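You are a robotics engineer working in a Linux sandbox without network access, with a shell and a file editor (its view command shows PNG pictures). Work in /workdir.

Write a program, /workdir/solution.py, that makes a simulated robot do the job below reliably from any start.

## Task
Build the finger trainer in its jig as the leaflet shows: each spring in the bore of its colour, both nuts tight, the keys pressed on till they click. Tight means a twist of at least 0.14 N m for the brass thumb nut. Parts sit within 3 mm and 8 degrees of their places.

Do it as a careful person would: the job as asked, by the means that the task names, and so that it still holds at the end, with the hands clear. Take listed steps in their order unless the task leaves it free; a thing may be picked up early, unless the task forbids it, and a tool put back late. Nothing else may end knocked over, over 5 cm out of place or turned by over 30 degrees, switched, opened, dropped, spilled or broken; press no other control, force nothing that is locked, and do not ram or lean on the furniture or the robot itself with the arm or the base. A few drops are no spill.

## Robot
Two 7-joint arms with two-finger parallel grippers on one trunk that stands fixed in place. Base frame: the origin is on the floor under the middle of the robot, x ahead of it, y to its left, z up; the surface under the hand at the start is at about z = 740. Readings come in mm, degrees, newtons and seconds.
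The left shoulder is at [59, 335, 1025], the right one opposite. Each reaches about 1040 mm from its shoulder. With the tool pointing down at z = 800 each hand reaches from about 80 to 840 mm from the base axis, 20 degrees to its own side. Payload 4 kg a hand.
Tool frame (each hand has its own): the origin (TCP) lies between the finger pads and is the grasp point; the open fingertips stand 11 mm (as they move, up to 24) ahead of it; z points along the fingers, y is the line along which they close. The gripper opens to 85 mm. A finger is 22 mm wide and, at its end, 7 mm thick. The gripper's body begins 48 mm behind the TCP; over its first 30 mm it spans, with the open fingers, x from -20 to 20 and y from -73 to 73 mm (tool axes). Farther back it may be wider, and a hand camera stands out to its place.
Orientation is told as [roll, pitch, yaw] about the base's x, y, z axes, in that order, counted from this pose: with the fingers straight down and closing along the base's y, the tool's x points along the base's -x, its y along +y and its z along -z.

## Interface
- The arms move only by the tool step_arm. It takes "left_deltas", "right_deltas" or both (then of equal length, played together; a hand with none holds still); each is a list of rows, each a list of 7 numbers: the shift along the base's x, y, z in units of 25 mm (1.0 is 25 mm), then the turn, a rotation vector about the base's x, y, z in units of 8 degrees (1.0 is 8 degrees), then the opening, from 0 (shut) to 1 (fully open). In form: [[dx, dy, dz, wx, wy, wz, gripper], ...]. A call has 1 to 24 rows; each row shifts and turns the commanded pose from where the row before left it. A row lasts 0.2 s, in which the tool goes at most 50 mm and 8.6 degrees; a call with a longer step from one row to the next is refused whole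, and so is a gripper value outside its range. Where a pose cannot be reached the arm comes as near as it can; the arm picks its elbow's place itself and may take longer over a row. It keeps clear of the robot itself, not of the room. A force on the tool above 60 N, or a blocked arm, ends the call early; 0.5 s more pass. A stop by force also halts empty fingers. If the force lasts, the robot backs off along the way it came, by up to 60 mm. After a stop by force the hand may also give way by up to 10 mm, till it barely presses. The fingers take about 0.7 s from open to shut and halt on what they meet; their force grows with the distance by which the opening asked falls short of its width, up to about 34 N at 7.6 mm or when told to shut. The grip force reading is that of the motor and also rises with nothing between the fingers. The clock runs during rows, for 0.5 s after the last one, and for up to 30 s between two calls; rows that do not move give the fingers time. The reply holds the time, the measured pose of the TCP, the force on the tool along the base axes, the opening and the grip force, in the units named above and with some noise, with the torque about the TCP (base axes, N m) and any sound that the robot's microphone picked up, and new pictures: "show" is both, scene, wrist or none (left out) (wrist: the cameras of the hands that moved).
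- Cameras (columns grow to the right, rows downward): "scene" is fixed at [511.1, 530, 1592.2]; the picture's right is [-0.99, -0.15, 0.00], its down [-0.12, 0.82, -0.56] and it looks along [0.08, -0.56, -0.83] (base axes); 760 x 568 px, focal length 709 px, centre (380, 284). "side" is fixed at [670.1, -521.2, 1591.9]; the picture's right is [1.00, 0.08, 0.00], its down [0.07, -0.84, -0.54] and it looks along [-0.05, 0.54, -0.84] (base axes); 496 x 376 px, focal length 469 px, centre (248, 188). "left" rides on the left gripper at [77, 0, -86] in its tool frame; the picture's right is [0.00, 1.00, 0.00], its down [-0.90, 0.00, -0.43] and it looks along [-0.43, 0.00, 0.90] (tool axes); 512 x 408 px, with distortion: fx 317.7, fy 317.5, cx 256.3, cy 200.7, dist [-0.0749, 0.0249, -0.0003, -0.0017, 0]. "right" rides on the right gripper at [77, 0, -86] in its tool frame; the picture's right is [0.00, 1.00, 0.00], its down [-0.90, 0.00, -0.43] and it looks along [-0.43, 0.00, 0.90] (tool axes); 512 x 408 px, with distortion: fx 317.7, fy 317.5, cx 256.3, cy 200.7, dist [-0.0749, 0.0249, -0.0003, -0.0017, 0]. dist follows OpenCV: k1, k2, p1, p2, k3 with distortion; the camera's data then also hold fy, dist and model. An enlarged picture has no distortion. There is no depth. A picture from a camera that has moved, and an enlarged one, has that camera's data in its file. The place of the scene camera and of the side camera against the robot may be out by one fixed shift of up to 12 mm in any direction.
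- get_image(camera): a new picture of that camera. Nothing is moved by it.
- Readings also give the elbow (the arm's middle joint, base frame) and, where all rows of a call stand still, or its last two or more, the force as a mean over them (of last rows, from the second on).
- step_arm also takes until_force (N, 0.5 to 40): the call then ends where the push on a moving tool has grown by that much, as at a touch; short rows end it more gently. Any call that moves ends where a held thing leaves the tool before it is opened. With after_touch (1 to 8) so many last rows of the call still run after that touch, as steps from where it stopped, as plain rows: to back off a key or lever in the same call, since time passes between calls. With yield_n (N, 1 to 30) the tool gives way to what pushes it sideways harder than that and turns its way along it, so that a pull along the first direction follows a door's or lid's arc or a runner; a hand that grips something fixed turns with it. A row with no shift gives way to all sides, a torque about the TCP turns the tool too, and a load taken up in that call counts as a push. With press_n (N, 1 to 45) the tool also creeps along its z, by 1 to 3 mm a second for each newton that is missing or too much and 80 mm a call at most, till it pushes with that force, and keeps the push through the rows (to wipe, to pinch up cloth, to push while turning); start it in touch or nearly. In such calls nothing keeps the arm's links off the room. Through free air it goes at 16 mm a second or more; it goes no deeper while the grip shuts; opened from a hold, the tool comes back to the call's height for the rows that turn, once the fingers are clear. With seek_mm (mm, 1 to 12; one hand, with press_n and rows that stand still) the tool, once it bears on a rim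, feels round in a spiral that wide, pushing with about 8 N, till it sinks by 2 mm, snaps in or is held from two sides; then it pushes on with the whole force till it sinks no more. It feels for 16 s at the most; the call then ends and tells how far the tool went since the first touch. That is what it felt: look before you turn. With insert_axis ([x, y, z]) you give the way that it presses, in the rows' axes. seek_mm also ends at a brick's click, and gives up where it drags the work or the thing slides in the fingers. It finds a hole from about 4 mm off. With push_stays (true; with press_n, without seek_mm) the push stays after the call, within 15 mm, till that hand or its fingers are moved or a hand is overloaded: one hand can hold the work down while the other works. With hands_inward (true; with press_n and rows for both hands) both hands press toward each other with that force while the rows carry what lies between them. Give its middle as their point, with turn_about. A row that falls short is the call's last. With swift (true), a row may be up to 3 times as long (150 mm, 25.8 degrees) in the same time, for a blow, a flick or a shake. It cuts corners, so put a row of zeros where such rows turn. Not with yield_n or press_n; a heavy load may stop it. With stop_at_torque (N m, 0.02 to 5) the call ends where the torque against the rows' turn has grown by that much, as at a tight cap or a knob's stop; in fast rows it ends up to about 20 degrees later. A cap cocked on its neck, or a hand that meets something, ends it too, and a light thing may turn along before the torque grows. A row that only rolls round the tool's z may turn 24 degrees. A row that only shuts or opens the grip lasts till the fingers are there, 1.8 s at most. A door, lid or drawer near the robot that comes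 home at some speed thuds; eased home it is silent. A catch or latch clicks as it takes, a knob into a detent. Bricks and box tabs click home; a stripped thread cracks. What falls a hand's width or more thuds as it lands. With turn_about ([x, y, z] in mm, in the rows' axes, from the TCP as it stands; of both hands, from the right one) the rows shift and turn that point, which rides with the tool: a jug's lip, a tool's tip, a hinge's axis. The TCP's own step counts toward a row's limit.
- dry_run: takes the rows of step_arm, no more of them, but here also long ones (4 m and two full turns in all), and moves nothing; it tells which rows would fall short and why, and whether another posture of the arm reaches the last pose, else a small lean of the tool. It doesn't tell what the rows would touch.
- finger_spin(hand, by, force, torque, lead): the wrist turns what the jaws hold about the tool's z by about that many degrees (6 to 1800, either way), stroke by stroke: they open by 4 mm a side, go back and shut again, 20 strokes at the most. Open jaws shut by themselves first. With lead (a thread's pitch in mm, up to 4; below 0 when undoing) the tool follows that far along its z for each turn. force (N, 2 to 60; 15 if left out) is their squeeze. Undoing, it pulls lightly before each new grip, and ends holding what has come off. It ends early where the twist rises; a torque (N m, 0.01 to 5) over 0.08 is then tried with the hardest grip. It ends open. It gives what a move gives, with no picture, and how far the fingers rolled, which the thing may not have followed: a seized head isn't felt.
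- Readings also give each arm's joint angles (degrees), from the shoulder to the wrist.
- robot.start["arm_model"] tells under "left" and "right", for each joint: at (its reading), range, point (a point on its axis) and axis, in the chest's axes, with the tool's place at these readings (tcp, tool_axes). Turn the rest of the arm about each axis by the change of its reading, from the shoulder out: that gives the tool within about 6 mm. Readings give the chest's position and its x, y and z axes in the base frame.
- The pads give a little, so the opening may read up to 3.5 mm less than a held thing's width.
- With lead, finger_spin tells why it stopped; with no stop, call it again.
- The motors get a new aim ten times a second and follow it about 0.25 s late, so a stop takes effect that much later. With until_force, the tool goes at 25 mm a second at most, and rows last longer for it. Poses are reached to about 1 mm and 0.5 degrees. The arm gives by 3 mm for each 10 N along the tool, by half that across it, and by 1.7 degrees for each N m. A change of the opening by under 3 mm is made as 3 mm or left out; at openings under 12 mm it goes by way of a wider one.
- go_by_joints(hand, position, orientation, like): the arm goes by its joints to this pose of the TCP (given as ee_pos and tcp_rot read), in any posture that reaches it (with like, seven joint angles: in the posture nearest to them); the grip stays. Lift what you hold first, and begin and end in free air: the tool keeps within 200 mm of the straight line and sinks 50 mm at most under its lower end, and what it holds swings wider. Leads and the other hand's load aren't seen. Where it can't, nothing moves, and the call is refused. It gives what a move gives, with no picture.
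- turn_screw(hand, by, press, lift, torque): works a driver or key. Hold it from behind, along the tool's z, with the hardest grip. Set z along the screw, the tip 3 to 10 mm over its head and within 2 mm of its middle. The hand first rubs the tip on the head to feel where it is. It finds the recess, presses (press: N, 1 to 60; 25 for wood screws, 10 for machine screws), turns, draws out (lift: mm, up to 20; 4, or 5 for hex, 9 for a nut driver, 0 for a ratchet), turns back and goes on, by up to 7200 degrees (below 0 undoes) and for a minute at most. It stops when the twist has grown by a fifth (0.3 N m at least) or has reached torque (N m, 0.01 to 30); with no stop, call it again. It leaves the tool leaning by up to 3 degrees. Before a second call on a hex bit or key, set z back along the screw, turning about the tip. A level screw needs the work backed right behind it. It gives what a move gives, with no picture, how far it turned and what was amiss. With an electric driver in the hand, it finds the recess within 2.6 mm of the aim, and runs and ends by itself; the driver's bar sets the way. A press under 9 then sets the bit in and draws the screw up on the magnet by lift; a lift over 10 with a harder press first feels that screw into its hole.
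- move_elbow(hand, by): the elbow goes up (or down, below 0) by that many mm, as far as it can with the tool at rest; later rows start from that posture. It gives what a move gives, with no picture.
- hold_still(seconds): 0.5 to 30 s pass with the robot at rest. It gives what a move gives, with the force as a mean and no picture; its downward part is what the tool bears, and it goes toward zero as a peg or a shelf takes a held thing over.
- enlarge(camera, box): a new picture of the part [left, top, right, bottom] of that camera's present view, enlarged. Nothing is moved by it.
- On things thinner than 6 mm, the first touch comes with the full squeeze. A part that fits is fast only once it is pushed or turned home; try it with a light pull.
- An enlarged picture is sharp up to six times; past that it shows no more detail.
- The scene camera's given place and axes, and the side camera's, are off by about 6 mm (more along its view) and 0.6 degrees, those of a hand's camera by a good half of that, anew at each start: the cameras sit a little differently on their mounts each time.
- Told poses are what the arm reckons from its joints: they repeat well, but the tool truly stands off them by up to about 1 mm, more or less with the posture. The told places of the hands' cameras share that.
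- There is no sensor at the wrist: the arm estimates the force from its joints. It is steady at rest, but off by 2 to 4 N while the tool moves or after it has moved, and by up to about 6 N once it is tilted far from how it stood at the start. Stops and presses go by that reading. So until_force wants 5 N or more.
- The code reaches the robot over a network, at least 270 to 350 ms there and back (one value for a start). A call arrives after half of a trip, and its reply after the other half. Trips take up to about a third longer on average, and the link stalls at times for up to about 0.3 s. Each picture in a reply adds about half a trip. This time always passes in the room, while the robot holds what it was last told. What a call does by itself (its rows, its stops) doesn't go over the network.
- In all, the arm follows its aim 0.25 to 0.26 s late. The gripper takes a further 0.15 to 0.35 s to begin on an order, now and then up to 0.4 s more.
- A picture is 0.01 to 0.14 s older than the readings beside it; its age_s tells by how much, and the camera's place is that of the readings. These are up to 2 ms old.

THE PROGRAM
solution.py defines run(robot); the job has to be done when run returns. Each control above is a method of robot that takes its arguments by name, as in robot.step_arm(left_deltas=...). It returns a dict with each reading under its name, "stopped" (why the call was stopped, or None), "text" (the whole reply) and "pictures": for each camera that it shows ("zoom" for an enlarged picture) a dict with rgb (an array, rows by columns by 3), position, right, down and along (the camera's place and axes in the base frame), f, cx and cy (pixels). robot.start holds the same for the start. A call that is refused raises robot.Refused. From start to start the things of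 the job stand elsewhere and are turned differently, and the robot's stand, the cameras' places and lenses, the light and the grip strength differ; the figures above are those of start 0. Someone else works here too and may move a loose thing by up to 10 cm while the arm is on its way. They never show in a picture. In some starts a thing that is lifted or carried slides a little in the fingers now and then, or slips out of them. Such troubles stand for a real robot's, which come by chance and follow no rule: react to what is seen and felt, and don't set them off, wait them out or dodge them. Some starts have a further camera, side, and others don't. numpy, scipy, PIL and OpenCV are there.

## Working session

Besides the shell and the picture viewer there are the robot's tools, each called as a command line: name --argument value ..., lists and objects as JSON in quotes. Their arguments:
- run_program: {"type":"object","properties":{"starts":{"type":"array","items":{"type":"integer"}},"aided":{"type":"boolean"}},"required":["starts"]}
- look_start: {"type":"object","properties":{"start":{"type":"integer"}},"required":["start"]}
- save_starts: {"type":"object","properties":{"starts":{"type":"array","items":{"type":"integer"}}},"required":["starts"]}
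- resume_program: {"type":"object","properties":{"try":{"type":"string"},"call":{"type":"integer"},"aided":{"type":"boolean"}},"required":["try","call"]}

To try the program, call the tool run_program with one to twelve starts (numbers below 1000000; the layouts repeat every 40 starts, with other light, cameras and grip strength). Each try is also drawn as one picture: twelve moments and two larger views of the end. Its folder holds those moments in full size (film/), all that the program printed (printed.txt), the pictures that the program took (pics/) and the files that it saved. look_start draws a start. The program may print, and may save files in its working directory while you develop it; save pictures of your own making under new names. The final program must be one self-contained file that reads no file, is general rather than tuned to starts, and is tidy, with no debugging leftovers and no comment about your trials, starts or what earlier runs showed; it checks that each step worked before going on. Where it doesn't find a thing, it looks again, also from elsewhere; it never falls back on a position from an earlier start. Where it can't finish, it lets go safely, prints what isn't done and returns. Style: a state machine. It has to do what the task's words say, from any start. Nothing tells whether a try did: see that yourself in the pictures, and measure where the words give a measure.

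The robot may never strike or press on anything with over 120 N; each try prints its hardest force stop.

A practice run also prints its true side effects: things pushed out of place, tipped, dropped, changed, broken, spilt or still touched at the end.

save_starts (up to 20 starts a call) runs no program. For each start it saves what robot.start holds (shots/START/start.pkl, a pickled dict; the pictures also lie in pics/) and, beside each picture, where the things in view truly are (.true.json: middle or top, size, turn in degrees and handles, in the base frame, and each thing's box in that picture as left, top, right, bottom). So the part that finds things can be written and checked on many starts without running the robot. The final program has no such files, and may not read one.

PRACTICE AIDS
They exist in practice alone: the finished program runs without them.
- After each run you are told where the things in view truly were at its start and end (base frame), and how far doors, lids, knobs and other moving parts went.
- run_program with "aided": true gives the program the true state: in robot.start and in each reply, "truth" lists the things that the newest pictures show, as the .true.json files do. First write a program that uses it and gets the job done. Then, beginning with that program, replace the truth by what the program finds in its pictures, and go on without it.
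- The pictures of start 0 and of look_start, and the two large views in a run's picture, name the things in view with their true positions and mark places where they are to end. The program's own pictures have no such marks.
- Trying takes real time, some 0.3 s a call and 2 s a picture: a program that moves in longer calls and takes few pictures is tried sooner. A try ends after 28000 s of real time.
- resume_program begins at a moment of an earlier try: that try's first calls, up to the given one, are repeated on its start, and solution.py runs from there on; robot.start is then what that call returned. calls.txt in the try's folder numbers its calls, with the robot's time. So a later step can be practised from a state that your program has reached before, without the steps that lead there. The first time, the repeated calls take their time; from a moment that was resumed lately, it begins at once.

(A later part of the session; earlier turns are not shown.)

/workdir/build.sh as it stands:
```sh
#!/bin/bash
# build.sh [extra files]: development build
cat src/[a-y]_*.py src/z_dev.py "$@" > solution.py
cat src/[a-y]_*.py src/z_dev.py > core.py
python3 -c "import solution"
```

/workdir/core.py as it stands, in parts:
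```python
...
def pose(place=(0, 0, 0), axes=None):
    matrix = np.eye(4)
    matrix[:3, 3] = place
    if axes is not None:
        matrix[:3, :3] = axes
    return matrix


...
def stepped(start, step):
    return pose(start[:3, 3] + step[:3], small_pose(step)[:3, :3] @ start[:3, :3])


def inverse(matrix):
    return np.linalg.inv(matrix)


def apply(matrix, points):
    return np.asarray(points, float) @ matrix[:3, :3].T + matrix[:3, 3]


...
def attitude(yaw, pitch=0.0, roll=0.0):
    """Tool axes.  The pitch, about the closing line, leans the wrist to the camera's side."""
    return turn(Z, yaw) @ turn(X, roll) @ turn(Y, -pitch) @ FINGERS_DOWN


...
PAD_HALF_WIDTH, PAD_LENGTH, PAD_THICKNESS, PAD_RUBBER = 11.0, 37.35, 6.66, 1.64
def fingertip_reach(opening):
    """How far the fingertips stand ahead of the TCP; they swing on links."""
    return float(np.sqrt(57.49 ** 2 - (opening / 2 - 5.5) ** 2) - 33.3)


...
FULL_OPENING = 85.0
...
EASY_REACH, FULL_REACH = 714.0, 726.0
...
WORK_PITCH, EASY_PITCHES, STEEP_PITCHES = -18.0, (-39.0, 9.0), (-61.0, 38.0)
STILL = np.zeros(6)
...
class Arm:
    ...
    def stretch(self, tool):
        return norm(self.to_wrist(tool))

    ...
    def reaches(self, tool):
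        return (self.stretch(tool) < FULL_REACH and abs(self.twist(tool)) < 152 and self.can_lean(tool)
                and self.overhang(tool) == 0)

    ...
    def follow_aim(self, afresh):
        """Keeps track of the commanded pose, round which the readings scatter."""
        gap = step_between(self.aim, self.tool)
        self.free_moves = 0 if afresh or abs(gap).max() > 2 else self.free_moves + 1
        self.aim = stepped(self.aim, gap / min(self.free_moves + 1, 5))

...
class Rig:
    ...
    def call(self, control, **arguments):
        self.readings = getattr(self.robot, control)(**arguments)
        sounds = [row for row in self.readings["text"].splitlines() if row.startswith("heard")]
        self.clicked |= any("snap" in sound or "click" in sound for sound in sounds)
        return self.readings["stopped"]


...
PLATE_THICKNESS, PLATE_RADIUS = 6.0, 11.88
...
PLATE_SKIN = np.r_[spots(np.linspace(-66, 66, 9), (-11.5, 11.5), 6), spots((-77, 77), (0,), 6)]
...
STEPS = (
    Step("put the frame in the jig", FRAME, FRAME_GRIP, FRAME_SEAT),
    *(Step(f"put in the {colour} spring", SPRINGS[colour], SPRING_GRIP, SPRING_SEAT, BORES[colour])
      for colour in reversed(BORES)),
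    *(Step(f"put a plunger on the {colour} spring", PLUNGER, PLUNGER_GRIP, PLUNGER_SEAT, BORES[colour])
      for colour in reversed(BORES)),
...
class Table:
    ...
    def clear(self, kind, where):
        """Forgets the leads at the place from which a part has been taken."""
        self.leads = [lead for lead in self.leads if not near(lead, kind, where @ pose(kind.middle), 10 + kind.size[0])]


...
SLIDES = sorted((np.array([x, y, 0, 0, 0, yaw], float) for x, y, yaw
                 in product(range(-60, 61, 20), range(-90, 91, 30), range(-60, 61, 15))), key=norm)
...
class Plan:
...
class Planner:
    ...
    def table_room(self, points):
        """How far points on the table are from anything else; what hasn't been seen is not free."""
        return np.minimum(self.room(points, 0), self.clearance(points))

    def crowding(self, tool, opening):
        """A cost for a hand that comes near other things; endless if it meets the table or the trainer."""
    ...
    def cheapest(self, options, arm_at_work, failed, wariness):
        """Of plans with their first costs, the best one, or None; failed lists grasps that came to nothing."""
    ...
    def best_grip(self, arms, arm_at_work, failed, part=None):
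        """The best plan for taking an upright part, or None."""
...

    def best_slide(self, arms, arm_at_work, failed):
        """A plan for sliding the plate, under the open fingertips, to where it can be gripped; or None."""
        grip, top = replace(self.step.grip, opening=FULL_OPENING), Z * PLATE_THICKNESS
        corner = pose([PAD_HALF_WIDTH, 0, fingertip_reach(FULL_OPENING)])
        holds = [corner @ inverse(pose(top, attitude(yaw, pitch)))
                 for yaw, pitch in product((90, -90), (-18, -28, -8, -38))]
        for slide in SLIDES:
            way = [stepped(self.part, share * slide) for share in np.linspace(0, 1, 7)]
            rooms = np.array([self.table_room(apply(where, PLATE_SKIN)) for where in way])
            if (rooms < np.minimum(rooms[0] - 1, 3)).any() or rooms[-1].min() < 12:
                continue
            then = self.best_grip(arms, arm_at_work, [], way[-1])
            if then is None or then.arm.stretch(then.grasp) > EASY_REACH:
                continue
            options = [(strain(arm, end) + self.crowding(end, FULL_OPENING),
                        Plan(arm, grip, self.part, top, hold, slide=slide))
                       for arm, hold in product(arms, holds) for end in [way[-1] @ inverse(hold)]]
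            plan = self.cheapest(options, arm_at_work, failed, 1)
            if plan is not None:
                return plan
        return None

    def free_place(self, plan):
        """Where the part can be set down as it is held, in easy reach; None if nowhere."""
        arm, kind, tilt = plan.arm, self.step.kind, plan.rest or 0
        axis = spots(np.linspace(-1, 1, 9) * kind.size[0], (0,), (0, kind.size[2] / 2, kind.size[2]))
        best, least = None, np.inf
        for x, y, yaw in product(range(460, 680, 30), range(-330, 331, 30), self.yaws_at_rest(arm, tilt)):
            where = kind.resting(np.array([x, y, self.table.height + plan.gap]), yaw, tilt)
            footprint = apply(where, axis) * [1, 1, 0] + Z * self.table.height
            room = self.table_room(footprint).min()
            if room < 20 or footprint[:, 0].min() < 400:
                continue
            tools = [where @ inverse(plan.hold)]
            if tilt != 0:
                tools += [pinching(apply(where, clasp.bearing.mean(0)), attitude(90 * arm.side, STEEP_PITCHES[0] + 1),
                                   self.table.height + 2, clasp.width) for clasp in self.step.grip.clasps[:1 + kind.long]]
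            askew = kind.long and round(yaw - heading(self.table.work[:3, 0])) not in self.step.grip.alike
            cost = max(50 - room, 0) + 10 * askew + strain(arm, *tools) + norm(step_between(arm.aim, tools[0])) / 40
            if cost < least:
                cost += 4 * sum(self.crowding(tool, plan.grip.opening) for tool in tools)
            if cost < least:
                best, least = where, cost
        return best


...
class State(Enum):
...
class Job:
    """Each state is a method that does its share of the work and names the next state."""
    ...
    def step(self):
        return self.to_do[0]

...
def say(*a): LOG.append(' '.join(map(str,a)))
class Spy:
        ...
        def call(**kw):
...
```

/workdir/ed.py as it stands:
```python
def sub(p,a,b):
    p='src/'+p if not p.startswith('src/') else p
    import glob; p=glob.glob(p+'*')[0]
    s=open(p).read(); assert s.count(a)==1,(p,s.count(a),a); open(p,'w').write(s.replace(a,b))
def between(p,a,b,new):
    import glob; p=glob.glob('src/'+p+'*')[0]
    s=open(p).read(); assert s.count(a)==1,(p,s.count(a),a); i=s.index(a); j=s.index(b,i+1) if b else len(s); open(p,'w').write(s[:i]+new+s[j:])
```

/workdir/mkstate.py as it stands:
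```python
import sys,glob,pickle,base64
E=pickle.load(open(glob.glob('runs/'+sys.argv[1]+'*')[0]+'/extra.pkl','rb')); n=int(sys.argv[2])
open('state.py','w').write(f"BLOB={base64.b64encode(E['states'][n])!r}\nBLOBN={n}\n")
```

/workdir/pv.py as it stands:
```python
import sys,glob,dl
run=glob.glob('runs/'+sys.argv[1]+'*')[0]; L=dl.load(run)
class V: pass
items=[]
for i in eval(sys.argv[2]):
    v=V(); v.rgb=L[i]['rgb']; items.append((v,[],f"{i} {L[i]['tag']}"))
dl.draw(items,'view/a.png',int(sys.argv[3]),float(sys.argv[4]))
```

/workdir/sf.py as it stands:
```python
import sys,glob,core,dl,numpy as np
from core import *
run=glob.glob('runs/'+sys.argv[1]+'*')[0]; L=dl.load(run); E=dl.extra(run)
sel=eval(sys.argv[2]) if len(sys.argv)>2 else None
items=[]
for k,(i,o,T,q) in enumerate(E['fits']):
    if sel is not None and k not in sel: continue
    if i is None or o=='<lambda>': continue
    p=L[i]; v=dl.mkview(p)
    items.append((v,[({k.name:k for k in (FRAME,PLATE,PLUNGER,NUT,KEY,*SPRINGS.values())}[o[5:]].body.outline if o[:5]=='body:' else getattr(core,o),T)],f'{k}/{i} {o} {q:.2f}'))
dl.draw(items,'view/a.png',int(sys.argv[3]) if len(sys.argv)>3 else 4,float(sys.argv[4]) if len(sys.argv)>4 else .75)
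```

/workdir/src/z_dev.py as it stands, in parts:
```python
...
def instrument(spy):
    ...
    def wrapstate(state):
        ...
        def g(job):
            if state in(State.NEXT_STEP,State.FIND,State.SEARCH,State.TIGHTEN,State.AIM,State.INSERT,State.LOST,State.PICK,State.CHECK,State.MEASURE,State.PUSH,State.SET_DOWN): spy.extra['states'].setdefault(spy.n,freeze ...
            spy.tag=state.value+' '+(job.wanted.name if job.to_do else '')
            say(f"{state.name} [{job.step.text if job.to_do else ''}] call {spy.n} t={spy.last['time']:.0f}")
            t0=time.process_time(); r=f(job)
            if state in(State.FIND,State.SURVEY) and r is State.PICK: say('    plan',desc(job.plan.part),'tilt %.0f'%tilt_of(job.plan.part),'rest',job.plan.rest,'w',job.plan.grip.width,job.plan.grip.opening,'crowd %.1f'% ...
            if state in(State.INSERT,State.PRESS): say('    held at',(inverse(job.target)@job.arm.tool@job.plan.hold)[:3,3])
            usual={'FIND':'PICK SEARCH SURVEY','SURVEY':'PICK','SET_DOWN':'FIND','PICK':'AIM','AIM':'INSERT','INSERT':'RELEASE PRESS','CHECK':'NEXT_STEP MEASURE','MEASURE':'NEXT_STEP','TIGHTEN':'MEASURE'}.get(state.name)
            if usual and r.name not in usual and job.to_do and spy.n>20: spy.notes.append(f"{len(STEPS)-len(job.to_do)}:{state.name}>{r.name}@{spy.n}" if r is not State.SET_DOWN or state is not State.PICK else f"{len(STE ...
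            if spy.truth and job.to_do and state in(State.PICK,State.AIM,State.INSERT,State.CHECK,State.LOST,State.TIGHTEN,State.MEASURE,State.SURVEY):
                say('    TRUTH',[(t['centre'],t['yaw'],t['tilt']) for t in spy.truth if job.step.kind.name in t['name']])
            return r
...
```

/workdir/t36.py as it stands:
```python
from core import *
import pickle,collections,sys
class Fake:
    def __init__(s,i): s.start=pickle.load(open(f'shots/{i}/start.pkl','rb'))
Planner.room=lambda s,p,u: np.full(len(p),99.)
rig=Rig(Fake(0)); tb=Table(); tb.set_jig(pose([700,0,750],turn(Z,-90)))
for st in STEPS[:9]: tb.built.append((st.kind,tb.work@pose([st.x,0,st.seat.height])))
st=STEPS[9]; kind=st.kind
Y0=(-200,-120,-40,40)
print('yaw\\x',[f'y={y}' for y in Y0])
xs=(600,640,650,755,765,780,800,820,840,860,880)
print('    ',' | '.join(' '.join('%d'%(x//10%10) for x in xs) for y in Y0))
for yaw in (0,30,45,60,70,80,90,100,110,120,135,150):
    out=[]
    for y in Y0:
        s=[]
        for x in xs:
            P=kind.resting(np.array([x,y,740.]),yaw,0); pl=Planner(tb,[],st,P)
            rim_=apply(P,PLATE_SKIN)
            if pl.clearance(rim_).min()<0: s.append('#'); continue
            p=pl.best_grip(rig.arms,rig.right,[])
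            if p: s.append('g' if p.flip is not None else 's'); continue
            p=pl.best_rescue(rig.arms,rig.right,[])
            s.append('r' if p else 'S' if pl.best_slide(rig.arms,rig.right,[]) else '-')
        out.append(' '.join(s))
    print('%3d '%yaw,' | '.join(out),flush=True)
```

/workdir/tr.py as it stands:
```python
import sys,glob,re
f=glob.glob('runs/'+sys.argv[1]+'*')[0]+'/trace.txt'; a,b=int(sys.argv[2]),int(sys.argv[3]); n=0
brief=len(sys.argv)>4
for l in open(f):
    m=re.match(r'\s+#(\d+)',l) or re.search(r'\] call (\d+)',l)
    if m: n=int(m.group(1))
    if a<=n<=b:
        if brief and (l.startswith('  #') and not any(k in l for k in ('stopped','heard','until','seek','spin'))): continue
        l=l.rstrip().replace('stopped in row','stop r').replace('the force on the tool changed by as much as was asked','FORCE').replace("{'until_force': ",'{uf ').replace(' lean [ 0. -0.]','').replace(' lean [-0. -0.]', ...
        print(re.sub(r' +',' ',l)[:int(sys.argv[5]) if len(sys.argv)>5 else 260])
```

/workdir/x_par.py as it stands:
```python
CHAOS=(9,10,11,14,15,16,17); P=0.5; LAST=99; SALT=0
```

```bash
cd /workdir; cat > e1.py <<'E'
from ed import *
between('f_','    def best_slide(self','    def free_place(','''    def best_slide(self, arms, arm_at_work, failed):
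        """A plan for sliding the plate, under the open fingertips, to where it can be gripped; or None."""
        grip, top = replace(self.step.grip, opening=FULL_OPENING), Z * PLATE_THICKNESS
        corner = pose([-PAD_HALF_WIDTH, 0, fingertip_reach(FULL_OPENING)])
        options = [(abs(pitch - WORK_PITCH) / 4, Plan(arm, grip, self.part, top, corner @ inverse(pose(top, axes))))
                   for arm, yaw, pitch in product(arms, (90, -90), (-8, -18, -28, -38))
                   for axes in [attitude(yaw, pitch)]]
        plan = self.cheapest(options, arm_at_work, failed, 1)
        for slide in SLIDES if plan is not None else ():
            way = [stepped(self.part, share * slide) for share in np.linspace(0, 1, 7)]
            rooms = np.array([self.table_room(apply(where, PLATE_SKIN)) for where in way])
            end = way[-1] @ inverse(plan.hold)
            if ((rooms > np.minimum(rooms[0] - 1, 3)).all() and rooms[-1].min() > 12 and plan.arm.reaches(end)
                    and self.crowding(end, FULL_OPENING) < np.inf):
                then = self.best_grip(arms, plan.arm, [], way[-1])
                if then is not None and then.arm.stretch(then.grasp) < EASY_REACH:
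                    return replace(plan, slide=slide)
        return None

''')
E
python3 e1.py; ./build.sh
sed -i "s/s.append('r' if p else 'S' if pl.best_slide(rig.arms,rig.right,\[\]) else '-')/t0=time.time(); q=None if p else pl.best_slide(rig.arms,rig.right,[]); s.append('r' if p else 'S' if q else '-'); N.append((round(time.time()-t0,1),x,y,yaw,q and q.slide[[0,1,5]].tolist(),q and attitude_angles(q.grasp[:3,:3])[1].round()))/; s/^rig=/N=[]\nrig=/" t36.py; echo "print(sorted(N,key=lambda n:-n[0])[:8]); print(N[::9])" >> t36.py; time python3 t36.py
```

```text
yaw\x ['y=-200', 'y=-120', 'y=-40', 'y=40']
     0 4 5 5 6 8 0 2 4 6 8 | 0 4 5 5 6 8 0 2 4 6 8 | 0 4 5 5 6 8 0 2 4 6 8 | 0 4 5 5 6 8 0 2 4 6 8
  0  g g g g g g g g g g g | # # # # # # # g g g g | # # # # # # # g g g g | # # # # # # # g g g g
 30  g g g g g g g g g g g | # # # g g g g g g g g | # # # # # # # g g g g | # # # # # # # g g g g
 45  g g g g g g g g g g g | g # # g g g g g g g g | g # # # # # g g g g g | g # # # # # g g g g S
 60  g g g g g g g g g g S | g # # g g g g g g g - | g # # # # # g g g g S | g # # # # # g g g S S
 70  g g g g g g g g g S S | g # # g g g g g g S S | g # # # # g g g S S S | g # # # # S g S S S S
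 80  g g g g g g g S S S S | g # # g g g g S S S S | g # # # S g g S S S S | g # # # S S S S S S S
 90  g g g g g g S S S S S | g g # g g g S S S S S | g S # S r S S S S S S | g S # S r S S S S S S
100  g g g g g S S S S S S | g g g # S S S S S S S | g # # # S S S S S S S | g # # # S g g S S S S
110  g g g g g g S S S S S | g g g # # S S S S S S | g # # # # S g S S S S | g # # # # g g g S S S
120  g g g g g g g S S S S | g g g # # # g S S S S | g # # # # # g g g S S | g # # # # # g g g g S
135  g g g g g g g g g g S | g g g # # # g g S S S | g # # # # # g g g g S | g # # # # # g g g g g
150  g g g g g g g g g g g | g g g # # # # g g g - | # # # # # # # g g g g | # # # # # # # g g g g
[(0.5, 880, -40, 90, [-20.0, 30.0, 45.0], np.float64(-38.0)), (0.5, 880, 40, 90, [-20.0, -30.0, -45.0], np.float64(-38.0)), (0.5, 765, 40, 100, [40.0, -60.0, 15.0], np.float64(-18.0)), (0.5, 880, -120, 110, [-40.0, 30.0, 30.0], np.float64(-28.0)), (0.4, 880, -40, 80, [-40.0, -30.0, -15.0], np.float64(-38.0)), (0.4, 880, 40, 80, [-20.0, -30.0, -30.0], np.float64(-38.0)), (0.4, 880, -200, 90, [-20.0, 30.0, -30.0], np.float64(-28.0)), (0.4, 860, -40, 90, [-20.0, -30.0, -30.0], np.float64(-38.0))]
[(0.0, 880, 40, 45, [-20.0, 0.0, -15.0], np.float64(-38.0)), (0.2, 880, -120, 70, [-20.0, -30.0, -15.0], np.float64(-38.0)), (0.0, 820, -200, 80, [0.0, 0.0, -15.0], np.float64(-18.0)), (0.0, 820, -40, 80, [0.0, 0.0, -15.0], np.float64(-28.0)), (0.1, 860, 40, 80, [-20.0, 0.0, -30.0], np.float64(-28.0)), (0.1, 840, -120, 90, [0.0, 0.0, -30.0], np.float64(-28.0)), (0.2, 840, -40, 90, [-20.0, 0.0, 30.0], np.float64(-28.0)), (0.2, 840, 40, 90, [-20.0, 0.0, 30.0], np.float64(-38.0)), (0.0, 765, -120, 100, [0.0, 0.0, -15.0], np.float64(-18.0)), (0.0, 800, -40, 100, [0.0, 0.0, 15.0], np.float64(-18.0)), (0.2,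 880, 40, 100, [-20.0, -30.0, 30.0], np.float64(-38.0)), (0.2, 840, -120, 110, [-20.0, 0.0, 30.0], np.float64(-28.0)), (0.0, 860, 40, 110, [0.0, 0.0, 15.0], np.float64(-38.0)), (0.4, 880, -120, 120, [-40.0, 0.0, 30.0], np.float64(-28.0)), (0.0, 880, -120, 150, None, None)]
real	0m46.596s
user	0m44.668s
sys	0m1.951s
```

```bash
cd /workdir; sed -i "s/'FIND':'PICK SEARCH SURVEY','SURVEY':'PICK'/'FIND':'PICK SEARCH SURVEY','SURVEY':'PICK'/; s/State.MEASURE,State.SURVEY):/State.MEASURE,State.SURVEY,State.SLIDE):/; s/if state in(State.FIND,State.SURVEY) and r is State.PICK: say('    plan',/if state in(State.FIND,State.SURVEY) and r in(State.PICK,State.SLIDE): say('    plan',job.plan.slide,/" src/z_dev.py; python3 mkstate.py 036_start27 253; echo "CHAOS=(); P=0; LAST=9; SALT=0" > x_par.py; ./build.sh state.py x_chaos.py x_par.py
```

```text
(no output)
```

resume_program --try "036_start27" --call 253 --aided true

```text
start 27: the program ran to its end; ended at 450 s after 47 calls; force stops 0; side effects: none; picture: runs/037_start27/film.png
truly, at the start (base frame, mm): black trainer frame middle [835.0, 95.0, 775.0], turned -107.0 degrees; silver guide plate middle [802.0, -171.0, 755.0], turned -76.0 degrees; yellow spring middle [732.0, 279.0, 776.0], turned -100.0 degrees; white plunger middle [697.0, 388.0, 765.0], turned -100.0 degrees; red spring middle [750.0, 378.0, 776.0], turned -100.0 degrees; white plunger middle [688.0, 338.0, 765.0], turned -100.0 degrees; green spring middle [723.0, 230.0, 776.0], turned -100.0 degrees; white plunger middle [679.0, 289.0, 765.0], turned -100.0 degrees; blue spring middle [741.0, 329.0, 776.0], turned -100.0 degrees; white plunger middle [670.0, 240.0, 765.0], turned -100.0 degrees; teal finger key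 middle [599.0, -69.0, 747.0], turned -67.0 degrees; teal finger key middle [606.0, -107.0, 747.0], turned -93.0 degrees; teal finger key middle [671.0, -207.0, 747.0], turned -63.0 degrees; teal finger key middle [727.0, -184.0, 747.0], turned -71.0 degrees; brass thumb nut middle [576.0, -180.0, 752.0], turned -56.0 degrees; brass thumb nut middle [726.0, -311.0, 752.0], turned -120.0 degrees
truly, at the end (base frame, mm): black trainer frame middle [700.0, -1.0, 785.0], turned -90.0 degrees; silver guide plate middle [699.0, 0.0, 806.0], turned -90.0 degrees; yellow spring middle [700.0, 32.0, 778.0], turned -101.0 degrees; white plunger middle [699.0, 32.0, 807.0], turned -100.0 degrees; red spring middle [700.0, 10.0, 778.0], turned -116.0 degrees; white plunger middle [700.0, 10.0, 807.0], turned -102.0 degrees; green spring middle [699.0, -12.0, 778.0], turned -100.0 degrees; white plunger middle [699.0, -12.0, 807.0], turned -100.0 degrees; blue spring middle [700.0, -33.0, 778.0], turned -100.0 degrees; white plunger middle [700.0, -33.0, 807.0], turned -100.0 degrees; teal finger key middle [599.0, -69.0, 747.0], turned -67.0 degrees; teal finger key middle [606.0, -107.0, 747.0], turned -93.0 degrees; teal finger key middle [671.0, -207.0, 747.0], turned -63.0 degrees; teal finger key middle [727.0, -184.0, 747.0], turned -71.0 degrees; brass thumb nut middle [576.0, -180.0, 752.0], turned -56.0 degrees; brass thumb nut middle [726.0, -311.0, 752.0], turned -120.0 degrees
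The finger trainer is built.
9:SURVEY>SLIDE@266 9:AIM>AIM@290 | sim 450s real 76s calls 300
```

```bash
cd /workdir; python3 tr.py 037_start27 250 310 | cut -c1-230
```

```text
FIND [put on the guide plate] call 253 t=376
 #254 377.9 r 2x [ 0.3 -2.5 0.1] -> [739.5, -134.2, 919.9] [0.3, 18.1, -90.1] F[-0.6, 1, 0.1] w34.9
SURVEY [put on the guide plate] call 255 t=378
 #257 380.5 r 4x [-44. 49.7 -13.3] -> [694.9, -83.7, 907.1] [-0.1, -2.2, -89.8] F[-1.1, -0.8, 1.4] w34.9
 #260 383.9 r 8x [ 80.5 -0.3 -18.6] -> [775.9, -84.6, 888.6] [23, 16.6, -83.1] F[-0.6, -0.1, 0.1] w34.9
 fit0 pic3 any_pose lead [836.88 -37.01 751.52] [([840.6, -36.2, 742.9], 0), ([840.4, -36.2, 743.3], 0), ([840.2, -36.2, 743.2], 2)]
 #263 388.7 r 12x [-256.7 -152.6 71.9] -> [518.6, -237.7, 961.1] [0.2, 18.1, -90.2] F[0.2, 0.3, 0.5] w34.9
 #265 391.2 r 6x [ 0.1 150.1 -0.2] -> [519.1, -87.2, 960.8] [0.1, 18, -90.1] F[0, 0.4, 0.9] w34.9
 plan [ 0. 0. 0. 0. 0. 30.] [840.57 -36.18 739.89] yaw 100.0 tilt 0 rest None w 24.5 85.0 crowd 0.0 right [-170.01 -28. 0. ] flip None stretch 699 cpu 1.2
 TRUTH [([840, -35, 743], -80, 180)]
SLIDE [put on the guide plate] call 266 t=391
 #267 396.2 r 16x [ 325.8 51.9 -167.9] -> [845.1, -35.6, 792.1] [-0.1, 27.8, -170] F[0.6, 0.2, 0.5] w85.1
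 #268 397.4 r 1x [ -0. 0. -25.9] -> [844.2, -36.4, 764.8] [-0.1, 27.8, -170] F[-1.3, -0.4, -2] w85.1
 #269 399.2 r 5x [ 0.2 0.2 -11.7] {uf 6} -> [846.3, -35.3, 760.2] [0.1, 28.3, -170] F[-1.3, -0.8, 4.5] w85.1
 #270 400.9 r 4x [-1.3 2.8 0. ] -> [845.5, -32.7, 759.9] [0.2, 28.5, -140.2] F[0.3, 1.2, 4.8] w85.8
 #271 402.4 r 3x [ 0. 0. 32.] -> [843.4, -32.6, 786.6] [0, 28.2, -140.2] F[0.1, -0.2, -0.5] w85.1
 TRUTH [([840, -36, 743], -52, 180)]
FIND [put on the guide plate] call 271 t=402
 #272 405.8 r 13x [-103.8 -101.7 133.7] -> [740.7, -135, 920.7] [0, 18.2, -89.7] F[-0.2, 0.2, 0.5] w85.1
SURVEY [put on the guide plate] call 273 t=406
 #275 408.4 r 4x [-44.5 49.8 -13.6] -> [695.8, -84.7, 906.5] [0.1, -2.1, -89.9] F[0.1, 1.8, -0.6] w85.1
 #278 412.0 r 8x [ 79.3 -0.6 -18.4] -> [775.4, -85, 888.7] [22.9, 16.4, -83.1] F[-0.2, 0.2, 0.2] w85.1
 fit1 pic11 any_pose lead [835.88 -37.65 751.52] [([840.2, -37.4, 743], 0)]
 plan None [840.16 -37.36 740. ] yaw 128.3 tilt 0 rest None w 24.5 37 crowd 0.0 left [128.33 -28. 0. ] flip 180 stretch 708 cpu 0.8
 TRUTH [([840, -36, 743], -52, 180)]
PICK [put on the guide plate] call 280 t=412
 #281 417.3 r 14x [-295.2 -254.8 61.6] -> [479.8, -340.1, 949.7] [0.1, 18, -90] F[0.3, 1, 0.4] w85.1
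 #282 421.9 l 19x [ 337. -347.8 -151.2] -> [816.6, -6.6, 798.7] [0.2, 28.1, 128.4] F[-2.2, 2.1, -0.8] w37.8
 fit2 pic14 plate [840.16 -36.86 739.56] yaw 128.3 q1.00
 fit3 pic14 plate [840.15 -36.85 739.39] yaw 128.3 q1.00 marks 1.00
 #284 425.3 l 8x [ -0.5 0.9 -32.9] {uf 8} -> [815.8, -6.3, 765.8] [0.2, 28, 128.3] F[-0.5, 1.7, 0.5] w37.8
 #285 426.9 l 1x [0. 0. 0.] -> [815.7, -5.9, 765.8] [0.2, 28, 128.3] F[-0.5, 1.5, -0.3] w24.0
 #286 428.3 l 3x [ 0. 0. 32.] -> [815.3, -6.3, 797.1] [0.3, 27.9, 128.4] F[-1.4, 0.8, -1.4] w24.0
 TRUTH [([839, -37, 774], -52, 180)]
AIM [put on the guide plate] call 286 t=428
 #287 429.5 l 2x [-5.2 6.5 4.4] -> [810.1, 0.7, 802.4] [0.2, 28.1, 128.4] F[-1.8, 0.4, 0.3] w24.0
 #288 432.3 l 10x [-69.9 88.3 102.5] -> [740.6, 88.9, 904.9] [0, 27.9, 90] F[-1.4, 0.2, -1.9] w24.0
 fit4 pic15 plate [741.01 49.77 878.31] yaw 90.1 lean [-0.1 -0.4] q0.96
 hold change [ 0.39 -0.05 -0.2 ] [ 0.01 -0.45 -0.01]
 fit5 pic16 filled_frame [698.2 -0.92 750.12] yaw -89.1 q0.47
 TRUTH [([741, 50, 882], -90, 180)]
AIM [put on the guide plate] call 290 t=432
 #291 435.4 l 5x [-114.4 0.2 -0.4] -> [626.1, 90.5, 904] [-0.1, 28.4, 89.7] F[-0.7, 1.2, -2.2] w24.0
 fit6 pic17 plate [626.32 50.61 877.88] yaw 89.7 lean [-0.2 -0.4] q0.91
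 hold change [ 0.19 0.04 -0.04] [-0.02 -0.31 0.03]
 fit7 pic18 filled_frame [698.63 -0.47 750.19] yaw -89.8 q0.59
 TRUTH [([627, 51, 881], -90, 179)]
INSERT [put on the guide plate] call 293 t=435
 #294 438.1 l 3x [ 72.3 -50.1 -25.2] -> [698.8, 39.1, 878.8] [0.1, 28.4, 90.1] F[-1.9, 0.1, -1.1] w24.0
 #295 439.5 l 3x [ -0.1 0. -22. ] -> [698.5, 39.5, 857] [0.3, 28.7, 90.3] F[-0.6, 0.2, 0.4] w24.0
 #296 442.3 l 10x [ 0. 0. -30.] {uf 7} -> [698.6, 39, 828.5] [0.2, 28.6, 90.2] F[-0.4, 1, 2.1] w24.0
 held at [ 0.16 0.16 52.42]
 TRUTH [([699, 0, 806], -90, 180)]
RELEASE [put on the guide plate] call 296 t=442
 #297 443.7 l 1x [0. 0. 0.] -> [698.5, 39.1, 827.1] [0.3, 28.6, 90.2] F[-0.6, 1.6, -0.3] w34.9
 #298 446.4 l 9x [-50.3 50. 76.7] -> [648, 89.3, 903.5] [0.2, 28.6, 90.3] F[-0.5, 0.6, -1.5] w34.9
CHECK [put on the guide plate] call 298 t=446
 fit8 pic19 plate_edge [698.71 -0.07 802.58] yaw -89.8 q0.92 marks 1.00
 TRUTH [([699, 0, 806], -90, 180)]
NEXT_STEP [put on the guide plate] call 299 t=446
FINISH [] call 299 t=446
 #300 450.0 l 11x [-168.3 252. 45.8] -> [480.1, 341.8, 949.2] [-0.1, 18.4, 90.1] F[0.5, -0.3, -1.2] w34.9
```

```bash
cd /workdir; python3 pv.py 036_start27 "[90]" 1 1.0; cp view/a.png view/b.png; python3 pv.py 037_start27 "[14]" 1 1.0; cp view/a.png view/c.png; python3 sf.py 037_start27 "[5,7]" 2 1.0; python3 -c "
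import cv2,numpy as np
a,b,c=[cv2.imread('view/%s.png'%n) for n in 'abc']
cv2.imwrite('view/a.png',np.vstack([np.hstack([b,c]),a]))"
```

```text
(no output)
```

View /workdir/view/a.png

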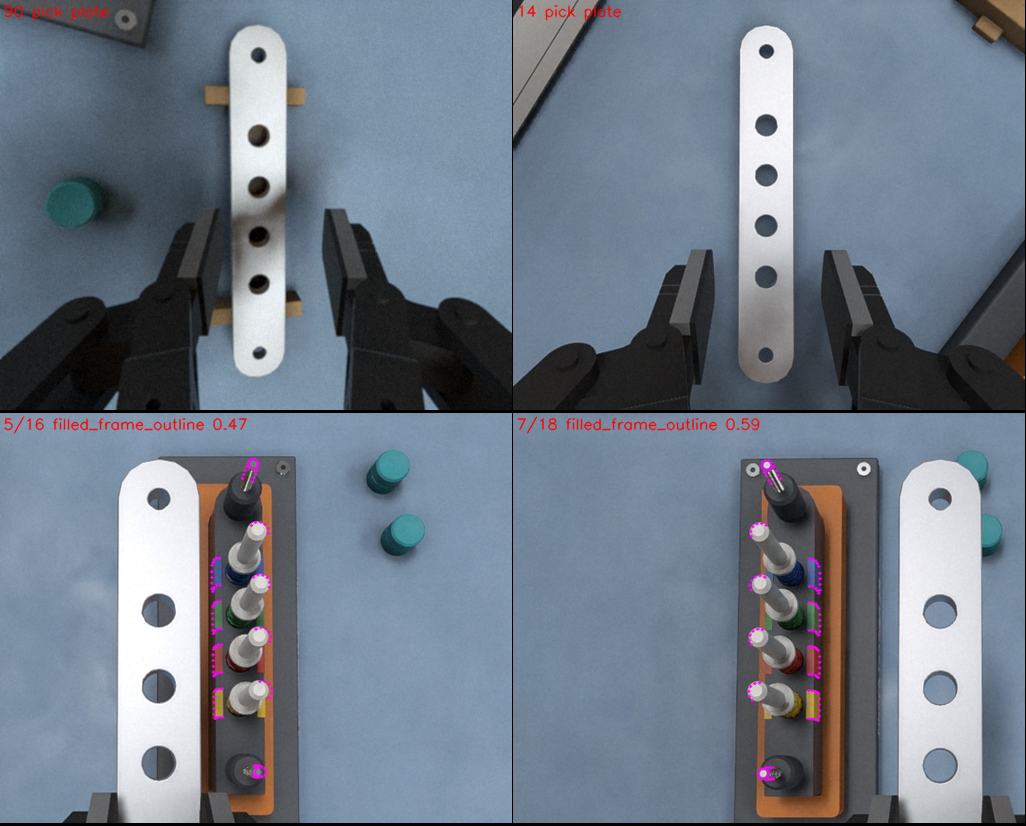

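```bash
cd /workdir; cat > x_chaos.py <<'E'
def tweak(job,state):
    spy=job.rig.robot; seed=int(abs(spy.start['left_ee_pos'][0]*10+spy.start['right_ee_pos'][1]*10)); rng=np.random.default_rng(seed+SALT)
    play=Arm.play; seen=Counter(); luck=rng.random((20,5,3)); NDROP=globals().get('NDROP',1)
    def play2(arm,steps,loaded=False,**o):
        k=len(STEPS)-len(job.to_do)
        if spy.tag.startswith('aim') and k in CHAOS and seen[k]<NDROP and len(steps)>1 and not globals().get('BLOB'):
            u=luck[k,seen[k]]
            if 'show' not in o and u[2]>.5: return play(arm,steps,loaded,**o)
            seen[k]+=1
            if u[0]<P:
                n=len(steps); cut=int(u[1]*min(n,5)); end=min(cut+4,24,n+3)
                rows=[[*map(float,s/[25,25,25,8,8,8]),(arm.asked_opening if i<min(cut,20) else job.plan.grip.width+14)/85] for i,s in enumerate((list(steps[:cut+2])+[STILL]*4)[:end])]
                job.rig.call('step_arm',**{f'{arm.name}_deltas':rows}); arm.follow_aim(True); play(arm,[STILL]); say('CHAOS',k,cut,n); spy.notes.append(f'[drop{k}]')
                return 'the held thing left the tool'
        return play(arm,steps,loaded,**o)
    Arm.play=play2
    nx=Job.next_step
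    def nx2(job):
        r=nx(job); k=len(STEPS)-len(job.to_do)
        if k>LAST: job.to_do.clear(); return State.FINISH
        return r
    Job.next_step=nx2
E
echo "CHAOS=(9,); P=1; LAST=9; SALT=1; NDROP=3" > x_par.py; ./build.sh x_chaos.py x_par.py
```

```text
(no output)
```

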